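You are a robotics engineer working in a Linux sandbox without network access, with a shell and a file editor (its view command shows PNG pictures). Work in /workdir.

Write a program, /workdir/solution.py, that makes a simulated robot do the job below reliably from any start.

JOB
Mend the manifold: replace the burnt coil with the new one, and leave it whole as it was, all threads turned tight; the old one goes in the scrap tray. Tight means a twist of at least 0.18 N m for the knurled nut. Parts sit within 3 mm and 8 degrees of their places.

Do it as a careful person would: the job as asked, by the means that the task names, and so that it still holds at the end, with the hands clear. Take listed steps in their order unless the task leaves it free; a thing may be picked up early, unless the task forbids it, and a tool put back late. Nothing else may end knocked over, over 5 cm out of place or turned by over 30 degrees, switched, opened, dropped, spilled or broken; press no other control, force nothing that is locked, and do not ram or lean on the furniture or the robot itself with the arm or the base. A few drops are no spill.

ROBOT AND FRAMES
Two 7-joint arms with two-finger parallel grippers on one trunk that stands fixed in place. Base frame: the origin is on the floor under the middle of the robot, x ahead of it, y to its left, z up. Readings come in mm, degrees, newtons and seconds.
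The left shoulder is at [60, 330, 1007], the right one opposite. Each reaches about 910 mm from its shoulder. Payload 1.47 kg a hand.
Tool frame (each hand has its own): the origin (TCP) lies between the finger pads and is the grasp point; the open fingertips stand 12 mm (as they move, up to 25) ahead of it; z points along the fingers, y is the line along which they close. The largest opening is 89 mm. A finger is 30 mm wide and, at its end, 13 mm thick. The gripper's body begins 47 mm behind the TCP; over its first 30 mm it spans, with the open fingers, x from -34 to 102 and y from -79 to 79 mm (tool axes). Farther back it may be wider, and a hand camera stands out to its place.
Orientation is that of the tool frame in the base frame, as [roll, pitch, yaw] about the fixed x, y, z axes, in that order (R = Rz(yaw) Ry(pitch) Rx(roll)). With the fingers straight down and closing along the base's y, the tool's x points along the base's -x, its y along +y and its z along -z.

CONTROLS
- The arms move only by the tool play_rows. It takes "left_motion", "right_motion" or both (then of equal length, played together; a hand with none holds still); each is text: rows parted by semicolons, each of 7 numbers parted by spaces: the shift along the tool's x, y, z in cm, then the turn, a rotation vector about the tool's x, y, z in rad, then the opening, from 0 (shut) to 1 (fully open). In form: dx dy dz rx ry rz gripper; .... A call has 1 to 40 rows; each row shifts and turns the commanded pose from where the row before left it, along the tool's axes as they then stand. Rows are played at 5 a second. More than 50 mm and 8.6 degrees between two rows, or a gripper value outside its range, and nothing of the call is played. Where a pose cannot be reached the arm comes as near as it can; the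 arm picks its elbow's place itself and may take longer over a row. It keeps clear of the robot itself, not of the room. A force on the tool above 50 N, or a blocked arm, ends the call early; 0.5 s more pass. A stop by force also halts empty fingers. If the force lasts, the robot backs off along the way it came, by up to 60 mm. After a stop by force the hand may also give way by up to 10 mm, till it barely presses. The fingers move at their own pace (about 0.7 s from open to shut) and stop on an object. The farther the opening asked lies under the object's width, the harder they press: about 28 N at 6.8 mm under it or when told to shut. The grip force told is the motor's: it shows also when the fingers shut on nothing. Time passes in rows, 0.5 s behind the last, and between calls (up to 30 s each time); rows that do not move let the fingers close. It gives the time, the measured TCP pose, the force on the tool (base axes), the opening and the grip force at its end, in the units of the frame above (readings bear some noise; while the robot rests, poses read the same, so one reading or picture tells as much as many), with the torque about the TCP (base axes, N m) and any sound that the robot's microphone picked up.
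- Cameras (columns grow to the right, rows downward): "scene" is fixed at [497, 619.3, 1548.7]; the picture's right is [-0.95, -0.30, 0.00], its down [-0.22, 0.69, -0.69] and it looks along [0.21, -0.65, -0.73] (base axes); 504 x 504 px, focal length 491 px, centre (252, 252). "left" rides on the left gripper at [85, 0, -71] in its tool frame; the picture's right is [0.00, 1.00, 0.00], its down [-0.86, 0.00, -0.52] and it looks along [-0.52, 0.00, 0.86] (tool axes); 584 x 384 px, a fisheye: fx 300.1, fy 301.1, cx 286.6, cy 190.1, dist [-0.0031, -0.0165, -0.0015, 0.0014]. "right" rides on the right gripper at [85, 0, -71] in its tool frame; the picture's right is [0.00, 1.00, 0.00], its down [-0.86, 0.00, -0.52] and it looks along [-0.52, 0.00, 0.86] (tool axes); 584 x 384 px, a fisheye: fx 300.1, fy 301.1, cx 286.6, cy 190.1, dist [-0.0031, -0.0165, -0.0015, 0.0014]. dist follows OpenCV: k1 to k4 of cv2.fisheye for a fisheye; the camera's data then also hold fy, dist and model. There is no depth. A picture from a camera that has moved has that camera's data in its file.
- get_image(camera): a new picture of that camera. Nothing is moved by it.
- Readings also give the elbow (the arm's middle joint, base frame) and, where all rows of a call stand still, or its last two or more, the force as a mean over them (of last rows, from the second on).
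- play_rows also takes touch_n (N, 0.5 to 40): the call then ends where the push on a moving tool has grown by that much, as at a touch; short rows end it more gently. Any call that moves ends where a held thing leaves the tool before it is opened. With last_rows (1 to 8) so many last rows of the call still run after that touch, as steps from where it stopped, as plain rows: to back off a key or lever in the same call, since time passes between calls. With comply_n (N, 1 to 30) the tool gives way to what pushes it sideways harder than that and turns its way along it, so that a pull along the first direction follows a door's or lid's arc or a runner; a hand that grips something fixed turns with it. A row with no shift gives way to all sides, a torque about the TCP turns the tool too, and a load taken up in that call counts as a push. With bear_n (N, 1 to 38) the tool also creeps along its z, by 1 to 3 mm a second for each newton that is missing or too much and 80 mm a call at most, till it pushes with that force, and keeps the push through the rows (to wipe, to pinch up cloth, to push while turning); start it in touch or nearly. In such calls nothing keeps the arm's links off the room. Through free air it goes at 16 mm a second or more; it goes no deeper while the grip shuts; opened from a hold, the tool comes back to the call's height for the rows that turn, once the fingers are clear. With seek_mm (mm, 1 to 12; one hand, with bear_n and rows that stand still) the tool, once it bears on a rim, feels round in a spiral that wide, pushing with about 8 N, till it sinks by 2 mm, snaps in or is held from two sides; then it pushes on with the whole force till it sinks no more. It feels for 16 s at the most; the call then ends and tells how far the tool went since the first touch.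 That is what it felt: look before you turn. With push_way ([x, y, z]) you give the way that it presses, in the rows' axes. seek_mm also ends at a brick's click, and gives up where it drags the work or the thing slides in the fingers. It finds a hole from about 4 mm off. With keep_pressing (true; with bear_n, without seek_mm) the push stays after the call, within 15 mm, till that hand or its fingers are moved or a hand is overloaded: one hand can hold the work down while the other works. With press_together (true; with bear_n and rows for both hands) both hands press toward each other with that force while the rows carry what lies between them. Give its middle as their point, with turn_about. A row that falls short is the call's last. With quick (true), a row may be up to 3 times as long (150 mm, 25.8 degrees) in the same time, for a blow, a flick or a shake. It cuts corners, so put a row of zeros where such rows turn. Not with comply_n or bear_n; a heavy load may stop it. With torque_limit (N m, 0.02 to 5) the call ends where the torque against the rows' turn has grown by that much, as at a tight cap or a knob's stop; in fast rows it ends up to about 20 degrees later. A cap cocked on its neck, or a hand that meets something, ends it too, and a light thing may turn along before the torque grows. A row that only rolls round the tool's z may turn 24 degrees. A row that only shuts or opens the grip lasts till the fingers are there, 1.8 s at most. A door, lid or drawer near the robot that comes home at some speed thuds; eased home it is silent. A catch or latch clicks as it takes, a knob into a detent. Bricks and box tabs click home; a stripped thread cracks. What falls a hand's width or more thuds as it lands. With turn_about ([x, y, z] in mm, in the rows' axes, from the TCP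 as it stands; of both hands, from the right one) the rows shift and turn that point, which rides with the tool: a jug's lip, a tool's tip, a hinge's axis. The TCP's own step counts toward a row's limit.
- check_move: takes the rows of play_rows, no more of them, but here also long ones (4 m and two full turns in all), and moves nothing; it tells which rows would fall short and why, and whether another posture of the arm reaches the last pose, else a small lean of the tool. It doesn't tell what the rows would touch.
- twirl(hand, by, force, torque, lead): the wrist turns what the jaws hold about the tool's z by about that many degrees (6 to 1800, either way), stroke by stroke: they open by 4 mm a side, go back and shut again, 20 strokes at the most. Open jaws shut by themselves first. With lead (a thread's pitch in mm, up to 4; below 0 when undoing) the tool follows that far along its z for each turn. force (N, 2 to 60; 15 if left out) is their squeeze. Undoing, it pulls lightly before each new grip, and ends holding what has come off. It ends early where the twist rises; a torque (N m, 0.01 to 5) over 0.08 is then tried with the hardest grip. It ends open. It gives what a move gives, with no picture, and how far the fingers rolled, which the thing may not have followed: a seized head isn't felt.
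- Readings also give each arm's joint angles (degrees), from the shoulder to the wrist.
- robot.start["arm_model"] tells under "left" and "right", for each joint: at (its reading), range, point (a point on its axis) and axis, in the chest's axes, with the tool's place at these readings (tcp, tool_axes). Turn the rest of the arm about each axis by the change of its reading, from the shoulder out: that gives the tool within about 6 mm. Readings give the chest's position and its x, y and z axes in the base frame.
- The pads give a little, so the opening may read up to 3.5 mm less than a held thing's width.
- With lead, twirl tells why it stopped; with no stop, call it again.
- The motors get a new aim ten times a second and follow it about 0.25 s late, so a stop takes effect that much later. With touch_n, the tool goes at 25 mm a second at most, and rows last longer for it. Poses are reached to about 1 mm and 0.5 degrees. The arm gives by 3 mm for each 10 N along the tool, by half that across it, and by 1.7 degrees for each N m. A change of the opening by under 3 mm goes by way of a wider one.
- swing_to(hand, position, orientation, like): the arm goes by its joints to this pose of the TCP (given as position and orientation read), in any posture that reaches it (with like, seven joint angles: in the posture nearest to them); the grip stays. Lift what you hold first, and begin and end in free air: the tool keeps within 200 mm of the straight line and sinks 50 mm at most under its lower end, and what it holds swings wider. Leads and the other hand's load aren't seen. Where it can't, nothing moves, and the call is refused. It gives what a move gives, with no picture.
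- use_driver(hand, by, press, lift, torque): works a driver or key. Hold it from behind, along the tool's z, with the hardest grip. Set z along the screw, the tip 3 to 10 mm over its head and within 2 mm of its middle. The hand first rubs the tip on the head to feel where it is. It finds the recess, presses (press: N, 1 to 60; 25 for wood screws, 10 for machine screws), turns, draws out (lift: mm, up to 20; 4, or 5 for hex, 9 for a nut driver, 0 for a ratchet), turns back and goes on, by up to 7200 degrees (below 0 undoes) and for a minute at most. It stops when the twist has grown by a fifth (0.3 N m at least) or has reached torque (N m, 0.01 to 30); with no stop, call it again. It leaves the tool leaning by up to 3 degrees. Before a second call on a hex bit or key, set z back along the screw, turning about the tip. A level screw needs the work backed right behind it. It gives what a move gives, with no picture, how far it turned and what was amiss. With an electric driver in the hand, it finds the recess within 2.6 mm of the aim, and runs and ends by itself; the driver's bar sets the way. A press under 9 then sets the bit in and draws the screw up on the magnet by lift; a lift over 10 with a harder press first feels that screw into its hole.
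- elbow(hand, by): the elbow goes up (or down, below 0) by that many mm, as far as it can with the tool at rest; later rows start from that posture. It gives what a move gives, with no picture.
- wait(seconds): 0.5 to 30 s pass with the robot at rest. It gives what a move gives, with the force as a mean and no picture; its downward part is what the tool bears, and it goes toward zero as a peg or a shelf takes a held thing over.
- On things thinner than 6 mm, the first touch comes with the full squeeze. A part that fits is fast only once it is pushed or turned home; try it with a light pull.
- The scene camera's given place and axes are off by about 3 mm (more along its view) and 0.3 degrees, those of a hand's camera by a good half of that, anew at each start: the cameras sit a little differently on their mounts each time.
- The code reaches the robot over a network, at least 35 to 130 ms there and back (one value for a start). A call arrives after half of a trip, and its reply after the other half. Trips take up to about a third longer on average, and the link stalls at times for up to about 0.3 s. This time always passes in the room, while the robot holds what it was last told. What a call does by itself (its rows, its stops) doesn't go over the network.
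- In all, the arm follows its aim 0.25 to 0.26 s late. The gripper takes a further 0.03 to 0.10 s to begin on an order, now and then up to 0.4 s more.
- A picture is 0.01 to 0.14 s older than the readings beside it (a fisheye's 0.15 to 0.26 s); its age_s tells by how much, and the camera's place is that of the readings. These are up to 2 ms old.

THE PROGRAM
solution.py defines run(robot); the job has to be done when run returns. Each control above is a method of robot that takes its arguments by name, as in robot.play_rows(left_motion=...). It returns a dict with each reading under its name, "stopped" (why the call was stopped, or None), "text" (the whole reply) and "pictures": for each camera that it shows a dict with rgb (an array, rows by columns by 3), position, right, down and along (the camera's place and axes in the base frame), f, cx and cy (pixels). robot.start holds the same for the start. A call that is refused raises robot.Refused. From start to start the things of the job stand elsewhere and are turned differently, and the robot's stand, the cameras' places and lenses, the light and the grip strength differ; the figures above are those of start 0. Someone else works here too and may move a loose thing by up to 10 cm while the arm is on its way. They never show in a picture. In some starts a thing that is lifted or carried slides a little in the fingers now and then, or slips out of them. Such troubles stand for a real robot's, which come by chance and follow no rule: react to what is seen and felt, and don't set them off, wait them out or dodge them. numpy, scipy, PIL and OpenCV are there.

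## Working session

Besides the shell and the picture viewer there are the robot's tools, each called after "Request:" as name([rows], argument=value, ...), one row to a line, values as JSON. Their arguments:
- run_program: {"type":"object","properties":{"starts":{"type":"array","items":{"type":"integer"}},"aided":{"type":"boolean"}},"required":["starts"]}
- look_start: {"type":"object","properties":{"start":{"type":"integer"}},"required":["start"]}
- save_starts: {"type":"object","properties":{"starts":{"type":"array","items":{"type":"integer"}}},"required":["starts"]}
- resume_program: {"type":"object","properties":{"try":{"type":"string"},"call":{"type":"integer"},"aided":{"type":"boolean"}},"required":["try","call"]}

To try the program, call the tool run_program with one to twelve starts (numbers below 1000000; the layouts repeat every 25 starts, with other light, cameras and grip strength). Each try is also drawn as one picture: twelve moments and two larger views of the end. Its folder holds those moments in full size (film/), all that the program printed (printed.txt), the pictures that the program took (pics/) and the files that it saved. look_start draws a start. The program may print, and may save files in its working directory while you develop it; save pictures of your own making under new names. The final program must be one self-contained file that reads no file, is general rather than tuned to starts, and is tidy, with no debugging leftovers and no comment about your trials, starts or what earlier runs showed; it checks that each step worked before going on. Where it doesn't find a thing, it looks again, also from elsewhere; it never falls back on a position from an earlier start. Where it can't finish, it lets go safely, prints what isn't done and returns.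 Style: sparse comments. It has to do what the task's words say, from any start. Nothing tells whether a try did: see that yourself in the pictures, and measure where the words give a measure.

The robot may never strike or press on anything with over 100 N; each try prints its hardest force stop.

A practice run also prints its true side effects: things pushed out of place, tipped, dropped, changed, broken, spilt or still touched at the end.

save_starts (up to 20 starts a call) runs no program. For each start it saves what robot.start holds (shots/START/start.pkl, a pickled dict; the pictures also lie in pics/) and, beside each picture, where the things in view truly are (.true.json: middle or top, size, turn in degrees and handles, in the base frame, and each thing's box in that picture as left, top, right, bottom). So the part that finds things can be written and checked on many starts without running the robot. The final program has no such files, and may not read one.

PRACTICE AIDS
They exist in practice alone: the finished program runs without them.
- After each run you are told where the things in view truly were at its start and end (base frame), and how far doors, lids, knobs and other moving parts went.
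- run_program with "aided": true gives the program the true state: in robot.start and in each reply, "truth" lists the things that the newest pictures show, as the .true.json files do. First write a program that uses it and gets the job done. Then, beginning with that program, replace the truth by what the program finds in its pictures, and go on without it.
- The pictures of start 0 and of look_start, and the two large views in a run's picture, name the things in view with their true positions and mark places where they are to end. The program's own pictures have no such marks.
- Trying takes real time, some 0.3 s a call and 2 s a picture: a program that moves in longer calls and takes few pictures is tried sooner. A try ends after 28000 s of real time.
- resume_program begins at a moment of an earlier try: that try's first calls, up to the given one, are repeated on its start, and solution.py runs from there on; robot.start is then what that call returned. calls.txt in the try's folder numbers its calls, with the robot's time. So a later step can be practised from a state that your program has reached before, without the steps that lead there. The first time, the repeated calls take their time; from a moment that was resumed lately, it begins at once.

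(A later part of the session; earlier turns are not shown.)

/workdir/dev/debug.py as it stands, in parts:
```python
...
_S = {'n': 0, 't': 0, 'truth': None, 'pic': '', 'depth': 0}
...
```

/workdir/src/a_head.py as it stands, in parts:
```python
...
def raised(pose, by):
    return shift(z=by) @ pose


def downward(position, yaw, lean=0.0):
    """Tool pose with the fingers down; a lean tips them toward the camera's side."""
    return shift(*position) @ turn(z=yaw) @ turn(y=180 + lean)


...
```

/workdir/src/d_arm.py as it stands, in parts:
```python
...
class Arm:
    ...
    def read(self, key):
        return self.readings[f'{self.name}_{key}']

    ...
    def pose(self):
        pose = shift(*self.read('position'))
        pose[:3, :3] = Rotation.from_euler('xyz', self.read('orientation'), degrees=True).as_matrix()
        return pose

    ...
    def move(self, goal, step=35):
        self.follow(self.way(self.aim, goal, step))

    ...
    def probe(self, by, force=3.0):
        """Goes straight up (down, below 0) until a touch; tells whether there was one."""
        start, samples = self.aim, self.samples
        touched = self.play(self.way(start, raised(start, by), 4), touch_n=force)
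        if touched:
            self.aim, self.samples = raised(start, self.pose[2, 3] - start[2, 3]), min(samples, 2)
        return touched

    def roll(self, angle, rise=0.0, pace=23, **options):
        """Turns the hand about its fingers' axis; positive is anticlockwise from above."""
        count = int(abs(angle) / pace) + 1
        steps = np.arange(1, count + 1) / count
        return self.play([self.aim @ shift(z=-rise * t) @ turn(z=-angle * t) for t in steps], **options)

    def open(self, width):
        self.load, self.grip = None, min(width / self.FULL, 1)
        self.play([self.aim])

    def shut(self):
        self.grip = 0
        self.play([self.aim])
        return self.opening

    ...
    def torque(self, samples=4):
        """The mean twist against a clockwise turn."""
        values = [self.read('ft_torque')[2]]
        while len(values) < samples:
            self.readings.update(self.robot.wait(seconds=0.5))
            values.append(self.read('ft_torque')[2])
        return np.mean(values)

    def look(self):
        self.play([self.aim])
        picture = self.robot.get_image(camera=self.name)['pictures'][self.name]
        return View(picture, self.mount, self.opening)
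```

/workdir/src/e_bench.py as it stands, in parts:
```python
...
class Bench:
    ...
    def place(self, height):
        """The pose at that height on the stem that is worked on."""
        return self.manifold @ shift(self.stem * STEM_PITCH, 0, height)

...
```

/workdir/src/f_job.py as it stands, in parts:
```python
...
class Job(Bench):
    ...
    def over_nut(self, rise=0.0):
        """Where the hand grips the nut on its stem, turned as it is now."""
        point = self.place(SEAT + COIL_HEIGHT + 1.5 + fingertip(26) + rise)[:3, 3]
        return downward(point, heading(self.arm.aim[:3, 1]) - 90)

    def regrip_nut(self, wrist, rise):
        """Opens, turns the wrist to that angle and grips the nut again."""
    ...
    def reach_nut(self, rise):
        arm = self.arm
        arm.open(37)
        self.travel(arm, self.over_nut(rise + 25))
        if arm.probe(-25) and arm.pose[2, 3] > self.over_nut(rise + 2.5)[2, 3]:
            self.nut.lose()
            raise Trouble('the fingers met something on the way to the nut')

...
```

```bash
cd /workdir && grep -h twirl -A3 runs/013_start0/printed.txt runs/005_start0/printed.txt | cut -c1-400 | head -12; N=$(grep 'STATE 8' runs/032_start1/log.txt | head -1 | awk '{print $1}'); echo $N; cat > dev/exp3.py <<'E'
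def _r(job):
    a = job.arm
    def tw(**k):
        r = job.robot.twirl(hand='left', **k); a.readings.update(r); a.aim = a.pose
        print(k, '|', r['stopped'], '|', [l for l in r['text'].split('\n') if not l.startswith(('right', 'chest', 'left_', 'left j'))], a.pose[:3, 3], a.wrist, a.opening, r['time'])
    def yaw():
        a.look(); print('nut yaw', [(t['centre'], t['yaw']) for t in _S['truth'] if t['name'] == 'knurled nut' and abs(t['centre'][1] - 150) < 5])
    job.reach_nut(0); job.regrip_nut(0, 0); yaw()
    tw(by=60, force=60, torque=0.25); yaw()
    job.regrip_nut(0, 0); tw(by=-90, force=60); yaw()
    job.regrip_nut(0, 0); tw(by=200, force=60, torque=0.25); yaw()
    job.regrip_nut(0, 0); tw(by=200, force=60, torque=0.3, lead=1.25); yaw()
    job.regrip_nut(0, 0)
    out = []
    for _ in range(12): a.roll(-4); out.append(a.read('ft_torque')[2])
    print(out); yaw(); a.open(40)
_S['on_resume'] = _r; _S['until'] = 7
E
EXP=dev/exp3.py dev/build 032_start1 $N
```

```text
twirl [724.8 150.  856.3] yaw 140.7 j7 -11.3 F [-0.25, 0.03, 0.0] T [-0.02, 0.02, 0.03] w 38.7 0.1 t 450.4 the twist at the wrist rose to the torque asked for ['fingers rolled: 1.0', 'strokes: 2']
  yaw 140.7 nut [100.0] tz -0.03 w 37.5
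hold [724.9 150.  856.3] yaw 140.7 j7 -11.2 F [0.31, 0.22, 0.3] T [0.0, 0.02, -0.06] w 25.9 28.1 t 453.1  
  yaw 139.4 nut [100.0] tz 0.38 w 25.9
242
1749 solution.py
```

Request:
resume_program(try="032_start1", call=242, aided=true)

```text
start 1: the program ran to its end; ended at 504 s after 55 calls; force stops 0; side effects: none; picture: runs/033_start1/film.png
truly, at the start (base frame, mm): coil middle [675.0, 208.0, 812.0], turned -90.0 degrees; new coil middle [724.0, 350.0, 756.0], turned 73.0 degrees; coil middle [675.0, 92.0, 812.0], turned -90.0 degrees; clear hood middle [675.0, 150.0, 819.0], turned -90.0 degrees; knurled nut middle [675.0, 208.0, 834.0], turned -90.0 degrees; knurled nut middle [675.0, 150.0, 834.0], turned -90.0 degrees; knurled nut middle [675.0, 92.0, 834.0], turned -90.0 degrees; burnt coil middle [675.0, 150.0, 812.0], turned -90.0 degrees; scrap tray top [638.0, -126.0, 744.0], turned -60.0 degrees; scrap tray middle [638.0, -126.0, 757.0], turned -60.0 degrees
truly, at the end (base frame, mm): coil middle [675.0, 208.0, 812.0], turned -90.0 degrees; new coil middle [676.0, 150.0, 812.0], turned 87.0 degrees; coil middle [675.0, 92.0, 812.0], turned -90.0 degrees; clear hood middle [675.0, 591.0, 795.0], turned -90.0 degrees; knurled nut middle [675.0, 208.0, 834.0], turned -90.0 degrees; knurled nut middle [675.0, 150.0, 834.0], turned -152.0 degrees; knurled nut middle [675.0, 92.0, 834.0], turned -90.0 degrees; burnt coil middle [638.0, -128.0, 760.0], turned 15.0 degrees; scrap tray top [638.0, -126.0, 744.0], turned -60.0 degrees
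nut yaw [([675.0, 150.0, 834.0], -148.0)]
{'by': 60, 'force': 60, 'torque': 0.25} | the twist at the wrist rose to the torque asked for | ['time: 409.8', 'fingers rolled: 1.0', 'strokes: 2', 'stopped: the twist at the wrist rose to the torque asked for'] [674.9 150.  853.8] 0.3 38.4 409.8
nut yaw [([675.0, 150.0, 834.0], -150.0)]
{'by': -90, 'force': 60} | it turns too hard, or the strokes slip, at about 0.49 N m | ['time: 427.3', 'fingers rolled: -2.0', 'strokes: 2', 'stopped: it turns too hard, or the strokes slip, at about 0.49 N m'] [675.3 149.7 853.7] 1.0 38.4 427.3
nut yaw [([675.0, 150.0, 834.0], -149.0)]
{'by': 200, 'force': 60, 'torque': 0.25} | the twist at the wrist rose to the torque asked for | ['time: 444.6', 'fingers rolled: 1.0', 'strokes: 2', 'stopped: the twist at the wrist rose to the torque asked for'] [675.2 149.9 853.6] -1.4 38.1 444.6
nut yaw [([675.0, 150.0, 834.0], -150.0)]
{'by': 200, 'force': 60, 'torque': 0.3, 'lead': 1.25} | the twist at the wrist rose to the torque asked for | ['time: 476.2', 'fingers rolled: 88.0', 'strokes: 4', 'stopped: the twist at the wrist rose to the torque asked for'] [674.9 150.6 854.1] -85.2 38.4 476.2
nut yaw [([675.0, 150.0, 834.0], -151.0)]
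[0.26, 0.15, 0.19, 0.1, 0.09, 0.3, 0.35, 0.3, 0.19, 0.2, 0.13, 0.06]
nut yaw [([675.0, 150.0, 834.0], -152.0)]
Not done: put the hood back (skipped).
calls 297 time 504 cpu 2
```

```bash
cd /workdir && N=$(grep 'STATE 4' runs/032_start1/log.txt | head -1 | awk '{print $1}'); echo $N; cat > dev/exp3.py <<'E'
def _r(job):
    a = job.arm
    def yaw():
        a.look(); return [t['yaw'] for t in _S['truth'] if t['name'] == 'knurled nut' and abs(t['centre'][1] - 150) < 5]
    job.reach_nut(0); job.regrip_nut(0, 0); print(yaw(), a.torque(6))
    for _ in range(12): a.roll(1.5); print('%.1f %.2f' % (a.wrist, a.torque(4)), yaw(), end='; ')
    print('back')
    for _ in range(22): a.roll(-1.5); print('%.1f %.2f' % (a.wrist, a.torque(4)), yaw(), end='; ')
    a.open(40)
_S['on_resume'] = _r; _S['until'] = 3
E
EXP=dev/exp3.py dev/build 032_start1 $N
```

```text
46
1742 solution.py
```

Request:
resume_program(try="032_start1", call=46, aided=true)

```text
start 1: the program ran to its end; ended at 280 s after 222 calls; force stops 0; side effects: none; picture: runs/034_start1/film.png
truly, at the start (base frame, mm): coil middle [675.0, 208.0, 812.0], turned -90.0 degrees; new coil middle [724.0, 350.0, 756.0], turned 73.0 degrees; coil middle [675.0, 92.0, 812.0], turned -90.0 degrees; clear hood middle [675.0, 150.0, 819.0], turned -90.0 degrees; knurled nut middle [675.0, 208.0, 834.0], turned -90.0 degrees; knurled nut middle [675.0, 150.0, 834.0], turned -90.0 degrees; knurled nut middle [675.0, 92.0, 834.0], turned -90.0 degrees; burnt coil middle [675.0, 150.0, 812.0], turned -90.0 degrees; scrap tray top [638.0, -126.0, 744.0], turned -60.0 degrees; scrap tray middle [638.0, -126.0, 757.0], turned -60.0 degrees
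truly, at the end (base frame, mm): coil middle [675.0, 208.0, 812.0], turned -90.0 degrees; new coil middle [724.0, 350.0, 756.0], turned 73.0 degrees; coil middle [675.0, 92.0, 812.0], turned -90.0 degrees; clear hood middle [675.0, 591.0, 795.0], turned -90.0 degrees; knurled nut middle [675.0, 208.0, 834.0], turned -90.0 degrees; knurled nut middle [675.0, 150.0, 834.0], turned -102.0 degrees; knurled nut middle [675.0, 92.0, 834.0], turned -90.0 degrees; burnt coil middle [675.0, 150.0, 812.0], turned -91.0 degrees; scrap tray top [638.0, -126.0, 744.0], turned -60.0 degrees
[-90.0] -0.006666666666666665
8.5 -0.04 [-89.0]; 9.8 -0.06 [-87.0]; 11.3 -0.06 [-86.0]; 12.8 -0.02 [-84.0]; 14.1 -0.02 [-82.0]; 15.5 -0.01 [-81.0]; 16.7 -0.03 [-79.0]; 18.0 -0.03 [-78.0]; 19.7 -0.01 [-76.0]; 21.1 -0.02 [-75.0]; 22.5 -0.03 [-73.0]; 23.7 0.00 [-72.0]; back
22.6 0.00 [-73.0]; 21.2 -0.00 [-74.0]; 19.7 0.03 [-76.0]; 18.5 0.01 [-77.0]; 17.0 0.01 [-79.0]; 15.6 0.01 [-80.0]; 14.3 0.01 [-81.0]; 12.7 0.02 [-83.0]; 11.5 0.00 [-84.0]; 10.1 0.01 [-86.0]; 9.9 0.06 [-87.0]; 8.5 0.04 [-88.0]; 6.9 0.07 [-90.0]; 5.4 0.01 [-91.0]; 4.2 0.06 [-92.0]; 2.8 0.07 [-94.0]; 1.5 0.08 [-95.0]; 0.2 0.08 [-97.0]; -1.2 0.11 [-98.0]; -2.5 0.14 [-99.0]; -3.8 0.10 [-101.0]; -5.0 0.13 [-102.0]; Not done: undo the nut (skipped); put the burnt coil in the tray (not reached); fit the new coil (not reached); fit and tighten the nut (not reached); put the hood back (not reached).
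calls 268 time 280 cpu 4
```

```bash
cd /workdir && cat > dev/exp3.py <<'E'
def _r(job):
    a = job.arm
    def yaw():
        a.look(); return [t['yaw'] for t in _S['truth'] if t['name'] == 'knurled nut' and abs(t['centre'][1] - job.place(0)[1, 3]) < 5]
    def tw(**k):
        r = job.robot.twirl(hand='left', **k); a.readings.update(r); a.aim = a.pose
        print(k, '|', [l for l in r['text'].split('\n') if not l.startswith(('right', 'chest', 'left_', 'left j', 'time'))], yaw())
    def goto(stem):
        job.stem = stem; job.nut.pose = None; job.old.pose = None
        a.open(37); a.move(raised(a.aim, max(900 - a.aim[2, 3], 0))); a.move(downward(job.over_nut(45)[:3, 3], 180)); a.move(job.over_nut(25))
        a.probe(-25); a.shut(); print('stem', stem, yaw(), a.opening, a.pose[:3, 3])
    goto(0)
    tw(by=60, force=30, torque=0.18); tw(by=60, force=30, torque=0.25)
    goto(1)
    tw(by=60, force=30, torque=0.18); tw(by=60, force=30, torque=0.25)
    goto(-1)
    for lim in (0.12, 0.15, 0.18, 0.21, 0.25):
        a.shut(); w = a.wrist; met = a.roll(-30, pace=1, torque_limit=lim); print(lim, met, '%.1f' % (a.wrist - w), a.read('ft_torque')[2], yaw()); a.open(37)
_S['on_resume'] = _r; _S['until'] = 3
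E
EXP=dev/exp3.py dev/build 032_start1 46
```

```text
1751 solution.py
```

Request:
resume_program(try="032_start1", call=46, aided=true)

```text
start 1: the program ran to its end; ended at 194 s after 64 calls; force stops 0; side effects: none; picture: runs/035_start1/film.png
truly, at the start (base frame, mm): coil middle [675.0, 208.0, 812.0], turned -90.0 degrees; new coil middle [724.0, 350.0, 756.0], turned 73.0 degrees; coil middle [675.0, 92.0, 812.0], turned -90.0 degrees; clear hood middle [675.0, 150.0, 819.0], turned -90.0 degrees; knurled nut middle [675.0, 208.0, 834.0], turned -90.0 degrees; knurled nut middle [675.0, 150.0, 834.0], turned -90.0 degrees; knurled nut middle [675.0, 92.0, 834.0], turned -90.0 degrees; burnt coil middle [675.0, 150.0, 812.0], turned -90.0 degrees; scrap tray top [638.0, -126.0, 744.0], turned -60.0 degrees; scrap tray middle [638.0, -126.0, 757.0], turned -60.0 degrees
truly, at the end (base frame, mm): coil middle [675.0, 208.0, 812.0], turned -90.0 degrees; new coil middle [724.0, 350.0, 756.0], turned 73.0 degrees; coil middle [675.0, 92.0, 812.0], turned -90.0 degrees; clear hood middle [675.0, 591.0, 795.0], turned -90.0 degrees; knurled nut middle [675.0, 208.0, 834.0], turned -100.0 degrees; knurled nut middle [675.0, 150.0, 834.0], turned -102.0 degrees; knurled nut middle [675.0, 92.0, 834.0], turned -101.0 degrees; burnt coil middle [675.0, 150.0, 812.0], turned -90.0 degrees; scrap tray top [638.0, -126.0, 744.0], turned -60.0 degrees
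stem 0 [-90.0] 25.8 [674.6 150.1 854.1]
{'by': 60, 'force': 30, 'torque': 0.18} | ['fingers rolled: 2.0', 'strokes: 2', 'stopped: the twist at the wrist rose to the torque asked for'] [-96.0]
{'by': 60, 'force': 30, 'torque': 0.25} | ['fingers rolled: 17.0', 'strokes: 2', 'stopped: the twist at the wrist rose to the torque asked for'] [-102.0]
stem 1 [-90.0] 25.7 [675.   92.3 852.9]
{'by': 60, 'force': 30, 'torque': 0.18} | ['fingers rolled: 2.0', 'strokes: 2', 'stopped: the twist at the wrist rose to the torque asked for'] [-96.0]
{'by': 60, 'force': 30, 'torque': 0.25} | ['fingers rolled: 17.0', 'strokes: 2', 'stopped: the twist at the wrist rose to the torque asked for'] [-101.0]
stem -1 [-90.0] 26.0 [674.7 208.  854.8]
0.12 True -1.4 0.01 [-91.0]
0.15 True -2.2 -0.03 [-94.0]
0.18 True -2.5 -0.03 [-96.0]
0.21 True -1.6 -0.01 [-98.0]
0.25 True -15.4 0.04 [-100.0]
Not done: undo the nut (skipped); put the burnt coil in the tray (not reached); fit the new coil (not reached); fit and tighten the nut (not reached); put the hood back (not reached).
calls 110 time 194 cpu 2
```

```bash
cd /workdir; ls; wc -l src/*.py; cat dev/build; cat src/f_job.py
```

```text
dev
pics
runs
shots
solution.py
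src
src_v1
start0
  114 src/a_head.py
  297 src/b_vision.py
  202 src/c_models.py
  177 src/d_arm.py
  452 src/e_bench.py
  347 src/f_job.py
 1589 total
#!/bin/bash
# build [final | TRY CALL]; EXP=file appends an experiment
cd /workdir
if [ "$1" = final ]; then cat src/*.py > solution.py
else R=None; [ -n "$1" ] && R="('$1', $2)"; (cat src/*.py; echo "RESUME = $R"; cat dev/debug.py $EXP) > solution.py; fi
python3 -m py_compile solution.py && rm -rf __pycache__ && wc -l solution.py


# The job

WRIST_LIMIT = 148
TIGHT = 0.22
PULL = 10           # lift by which a thread that holds is sure to be felt


class Job(Bench):
    def first_views(self):
        """The pictures of the start and then, for as long as is asked, others."""
        pictures = self.robot.start['pictures']
        views = [View(pictures['scene'], np.zeros(6))]
        views += [View(pictures[arm.name], arm.mount, arm.opening) for arm in self.arms]
        for arm in self.arms:
            arm.swing_home()
        yield views
        yield views + [arm.look() for arm in self.arms] + [self.scene()]
        for arm in self.arms:
            self.travel(arm, downward((560, 120 * arm.side, 1100), 180))
            views.append(arm.look())
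            yield views

    def survey(self):
        for views in self.first_views():
            self.manifold, score = spot_manifold(views, range(680, 801, 20))
            if score < 0.35:
                continue
            self.arm = self.arms[bool(self.manifold[1, 3] < 0)]
            point = self.manifold[:3, 3] - 40 * unit((self.manifold[:3, 3] - self.arm.shoulder) * [1, 1, 0])
            near = self.views_round(self.arm, point, 250)
            guess, _ = spot_manifold(near, self.table + np.arange(-30, 31, 10))
            self.manifold, share = fit(manifold_model(hood=True), guess, near,
                                       [20, 20, 20, 0, 0, 5], calibrate=True)
            if share > 0.35:
                break
        else:
            raise Trouble('the manifold was not found')
        self.hood.pose = raised(self.manifold, HOOD_SEAT)
        views = views + near + [self.other(self.arm).look(), self.scene()]
        self.map_table(views)
        for thing in (self.tray, self.new):
            thing.pose = self.find(thing, views)

    def feel_height(self):
        """Touches the hood's roof, which tells how high the camera truly sits."""
        arm = self.arm
        arm.open(44)
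        plan = self.best(arm, self.grasps(self.hood, True), self.hood)
        if plan is None:
            raise Trouble('the hood cannot be got at')
        self.travel(arm, raised(plan[0], 30))
        touched = arm.probe(-50)
        error = arm.pose[2, 3] - fingertip(arm.opening) - (self.table + HOOD_SEAT + HOOD_ROOF)
        if not touched or abs(error) > 8:
            raise Trouble('the hood is not where it was seen')
        arm.mount[:3] -= error * HAND_CAMERA[2, :3]
        self.manifold = raised(self.manifold, error)
        for thing in self.things:
            if thing.pose is not None:
                thing.pose = raised(thing.pose, error)

    def lift_hood(self):
        self.fetch(self.arm, self.hood)
        self.park(self.arm)

    def inspect(self):
        """Measures the open manifold from close by and tells the burnt coil by its colour."""
        views = self.views_round(self.arm, self.manifold[:3, 3], STEM_TIP + 55)
        blue = []
        for stem in (-1, 0, 1):
            body = apply(self.manifold, block((-10, -14, 4), (10, 14, 24), 5) + (stem * STEM_PITCH, 0, SEAT))
            blue.append(np.mean([view.shows('blue', body[None])[0] for view in views]))
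        self.stem = int(np.argmin(blue)) - 1
        pose, share = fit(manifold_model(empty=[self.stem]), self.manifold, views,
                          [3, 3, 0, 0, 0, 1], (5, 3, 2, 2), calibrate=True)
        if share < 0.45 or min(blue) > 0.6 * sorted(blue)[1]:
            raise Trouble('the burnt coil cannot be told from the others')
        self.manifold = pose
        self.old.pose, self.nut.pose = self.place(SEAT), self.place(SEAT + COIL_HEIGHT)

    def over_nut(self, rise=0.0):
        """Where the hand grips the nut on its stem, turned as it is now."""
        point = self.place(SEAT + COIL_HEIGHT + 1.5 + fingertip(26) + rise)[:3, 3]
        return downward(point, heading(self.arm.aim[:3, 1]) - 90)

    def regrip_nut(self, wrist, rise):
        """Opens, turns the wrist to that angle and grips the nut again."""
        arm = self.arm
        arm.open(37)
        arm.roll(wrist - arm.wrist)
        arm.move(self.over_nut(rise))
        if abs(arm.shut() - 25.5) > 2.5:
            self.nut.lose()
            raise Trouble('the fingers missed the nut')

    def reach_nut(self, rise):
        arm = self.arm
        arm.open(37)
        self.travel(arm, self.over_nut(rise + 25))
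        if arm.probe(-25) and arm.pose[2, 3] > self.over_nut(rise + 2.5)[2, 3]:
            self.nut.lose()
            raise Trouble('the fingers met something on the way to the nut')

    def take_nut(self):
        """Takes the nut in hand, from the stem by undoing it until a light pull lifts it."""
        arm, nut = self.arm, self.nut
        self.locate(nut)
        if not self.on_stem(nut):
            return self.fetch(arm, nut)
        rise = nut.pose[2, 3] - self.place(SEAT + COIL_HEIGHT)[2, 3]
        self.reach_nut(rise)
        for _ in range(16):
            self.regrip_nut(-WRIST_LIMIT, rise)
            gain = 2 * WRIST_LIMIT * THREAD_PITCH / 360
            arm.roll(2 * WRIST_LIMIT, gain)
            rise += gain
            nut.pose = self.place(SEAT + COIL_HEIGHT + rise)
            held = inv(arm.pose) @ nut.pose
            if not arm.probe(PULL, force=4):
                arm.hold(nut, held)
                arm.rise(22 - PULL, 10)
                self.check_hold(arm)
                return
        nut.lose()
        raise Trouble('the nut does not come off')

    def undo_nut(self):
        self.take_nut()
        self.park(self.arm)

    def in_tray(self):
        self.locate(self.old)
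        self.locate(self.tray)
        x, y, z = apply(inv(self.tray.pose) @ self.old.pose, self.old.centre)
        return abs(x) < 50 and abs(y) < 35 and z < 30

    def plan_drop(self, arm):
        options = []
        for x, y in [(0, 0), (-20, 0), (20, 0), (0, -12), (0, 12)]:
            placings = self.placings(arm, apply(self.tray.pose, (x, y, TRAY_FLOOR)), any_face=True)
            options += [(tool, cost + 0.3 * np.hypot(x, y), opening) for tool, cost, opening in placings]
        return self.best(arm, options, self.old)

    def carry_to_tray(self, arm):
        """Tells whether that hand set the burnt coil in the tray, or left it for the other one."""
        for _ in range(4):
            plan = self.plan_drop(arm)
            if plan is None:
                self.park(arm, self.other(arm))
                return False
            self.travel(arm, arm.capped(raised(plan[0], 90), plan[0][2, 3]))
            moved = self.sight(arm, self.tray)
            if self.tray.pose is None:
                break
            if moved < 6 and self.set_down(arm, plan[0], self.table + TRAY_FLOOR):
                if self.sight(arm, self.tray) > 10:
                    self.old.lose()
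                return True
        raise Trouble('the tray cannot be got at')

    def scrap_coil(self):
        """A coil that has fallen into the tray is set down properly too, if it can be gripped."""
        for _ in range(4):
            inside = self.in_tray()
            nearest = min(self.arms, key=lambda arm: norm(self.tray.pose[:3, 3] - arm.shoulder))
            arm = self.arm if self.on_stem(self.old) else nearest
            if inside and self.choose_grasp(arm, self.old) is None:
                return
            self.fetch(arm, self.old)
            if self.carry_to_tray(arm) and self.in_tray():
                return
        raise Trouble('the burnt coil is not in the tray')

    def present(self, seat, height):
        """Holds the load level over its seat, allowing for how it sits in the fingers."""
        arm, thing = self.arm, self.arm.load
        self.travel(arm, raised(seat, height) @ inv(thing.held))
        for _ in range(4):
            if abs(arm.opening - arm.width) > 2.5:
                raise Trouble(f'the {thing.name} hangs askew')
            slid = self.check_hold(arm)
            arm.move(raised(seat, height) @ inv(thing.held), 10)
            if slid < 2.5:
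                break

    def standing(self, seat):
        """How high the load is over its seat."""
        self.check_hold(self.arm)
        return (self.arm.pose @ self.arm.load.held)[2, 3] - seat[2, 3]

    def insert(self, thing, seat):
        """Fetches the thing and lowers it on to its seat, feeling about where it catches."""
        arm = self.arm
        self.fetch(arm, thing)
        height = self.table + STEM_TIP + (9 if thing is self.hood else 14) - seat[2, 3]
        if abs(arm.twist(seat @ inv(thing.held))) > 120:
            seat = seat @ turn(z=180)
        for _ in range(4):
            self.present(seat, height)
            arm.probe(-height - 8, force=4)
            if self.standing(seat) > 2:
                arm.play([arm.aim] * 2, bear_n=8, seek_mm=5, push_way=list(-arm.aim[2, :3]))
                arm.probe(-height, force=4)
            left = self.standing(seat)
            if left < 2:
                self.release(arm, seat[2, 3], 45)
                return self.check_seated(thing, seat)
            arm.rise(height - left, 10)
        raise Trouble(f'the {thing.name} does not go home')

    def check_seated(self, thing, seat):
        """Looks from where the hand is and, if that leaves a doubt, from all round."""
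        def sits(pose):
            distance, angle = gap(aligned(pose, seat), seat)
            return distance < 2.5 and (tilt(pose) if thing.round else angle) < 5

        pose, share = fit(thing.parts, seat, [self.arm.look()], thing.spread([0.5, 0.5, 3, 0, 0, 5]))
        if share < 0.4 or not sits(pose):
            thing.lose(seat)
            self.locate(thing)
            if not sits(thing.pose):
                raise Trouble(f'the {thing.name} does not sit right')
        thing.pose = seat

    def start_nut(self):
        """Sets the nut on the stem and turns it until a light pull shows that the thread holds."""
        arm, nut = self.arm, self.nut
        self.take_nut()
        self.travel(arm, self.over_nut(30))
        for again in range(3):
            arm.roll(WRIST_LIMIT - arm.wrist)
            seat = shift(*self.place(STEM_TIP)[:3, 3]) @ turn(z=heading((arm.aim @ nut.held)[:3, 0]))
            self.present(seat, 14)
            arm.probe(-26)
            if self.standing(seat) > -3 or again:
                arm.play([arm.aim] * 2, bear_n=6, seek_mm=4, push_way=list(-arm.aim[2, :3]))
            if (arm.pose @ nut.held)[2, 3] < seat[2, 3] - 9:
                arm.rise(26, 10)
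                arm.hold(nut, nut.flipped(nut.held))
                raise Trouble('the nut slides over the thread: it is the wrong way up')
            start = inv(seat) @ arm.aim
            angles = np.linspace(0, -WRIST_LIMIT - arm.wrist, 40)[1:]
            arm.play([seat @ turn(z=angle) @ start for angle in angles], bear_n=3)
            height = (arm.pose @ nut.held)[2, 3] - self.table
            if arm.probe(PULL, force=4):
                nut.pose, nut.held = self.place(height), None
                return arm.open(37)
            arm.rise(22 - PULL, 10)
        raise Trouble('the nut does not take the thread')

    def snug(self, zero):
        """Turns on in small steps while the nut resists; returns the most twist that it bore."""
        arm = self.arm
        twists, most = [], 0
        while len(twists) < 14 and most < TIGHT + 0.05 and arm.wrist > -WRIST_LIMIT - 15:
            arm.roll(-4)
            twists.append(arm.read('ft_torque')[2] - zero)
            most = max(most, sum(twists[-3:]) / 3)
            if len(twists) == 4 and most < 0.06:
                break
        return most

    def fit_nut(self):
        arm, nut = self.arm, self.nut
        self.start_nut()
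        seat = self.place(SEAT + COIL_HEIGHT)
        rise = max(nut.pose[2, 3] - seat[2, 3], 0)
        zero = arm.torque(4)
        for _ in range(16):
            self.regrip_nut(WRIST_LIMIT, rise)
            gain = min(2 * WRIST_LIMIT * THREAD_PITCH / 360, rise)
            met = arm.roll(-2 * WRIST_LIMIT, -gain, 23 if rise > 2 else 15, torque_limit=0.15)
            rise -= gain
            nut.pose = raised(seat, rise)
            met = met or arm.read('ft_torque')[2] - zero > 0.1
            if met and rise > 3.5 and arm.torque(4) - zero > 0.1:
                raise Trouble('the nut binds before it is home')
            if met and self.snug(zero) > TIGHT:
                arm.open(40)
                arm.rise(30)
                return self.check_seated(nut, seat)
        raise Trouble('the nut does not get tight')

    def make_safe(self):
        """Empties both hands and lifts them clear."""
        for arm in self.arms:
            with contextlib.suppress(Trouble):
                if arm.load:
                    self.park(arm)
            if arm.load:
                arm.probe(-150)
                self.release(arm)
            with contextlib.suppress(Trouble):
                if self.room is not None and arm.aim[2, 3] < self.table + 240:
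                    if arm.opening > 5:
                        arm.open(arm.opening + 10)
                    arm.rise(self.table + 240 - arm.aim[2, 3])
            if arm.contorted and self.room is not None:
                with contextlib.suppress(Trouble):
                    self.travel(arm, downward((380, 420 * arm.side, 1100), 180))
                arm.swing_home()

    def attempt(self, step):
        """Does a step, from a safe state again after each trouble; returns what stopped it, if anything."""
        why = None
        for _ in range(5):
            try:
                if why:
                    self.make_safe()
                return step()
            except (Trouble, self.robot.Refused) as trouble:
                why = str(trouble)
        return why

    def stand_back(self):
        self.make_safe()
        if self.room is not None:
            for arm in self.arms:
                self.go_home(arm)

    def run(self):
        steps = [
            ('find the manifold', self.survey),
            ('measure its height', self.feel_height),
            ('take the hood off', self.lift_hood),
            ('tell the burnt coil', self.inspect),
            ('undo the nut', self.undo_nut),
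            ('put the burnt coil in the tray', self.scrap_coil),
            ('fit the new coil', lambda: self.insert(self.new, self.place(SEAT))),
            ('fit and tighten the nut', self.fit_nut),
            ('put the hood back', lambda: self.insert(self.hood, raised(self.manifold, HOOD_SEAT))),
        ]
        undone, stuck = [], False
        for name, step in steps:
            why = 'not reached' if stuck else self.attempt(step)
            if why:
                undone.append(f'{name} ({why})')
                stuck = stuck or step != self.scrap_coil or self.on_stem(self.old)
        why = self.attempt(self.stand_back)
        undone += [f'take the hands clear ({why})'] * bool(why)
        print('Not done: ' + '; '.join(undone) + '.' if undone else 'The manifold is mended.')


def run(robot):
    Job(robot).run()
```

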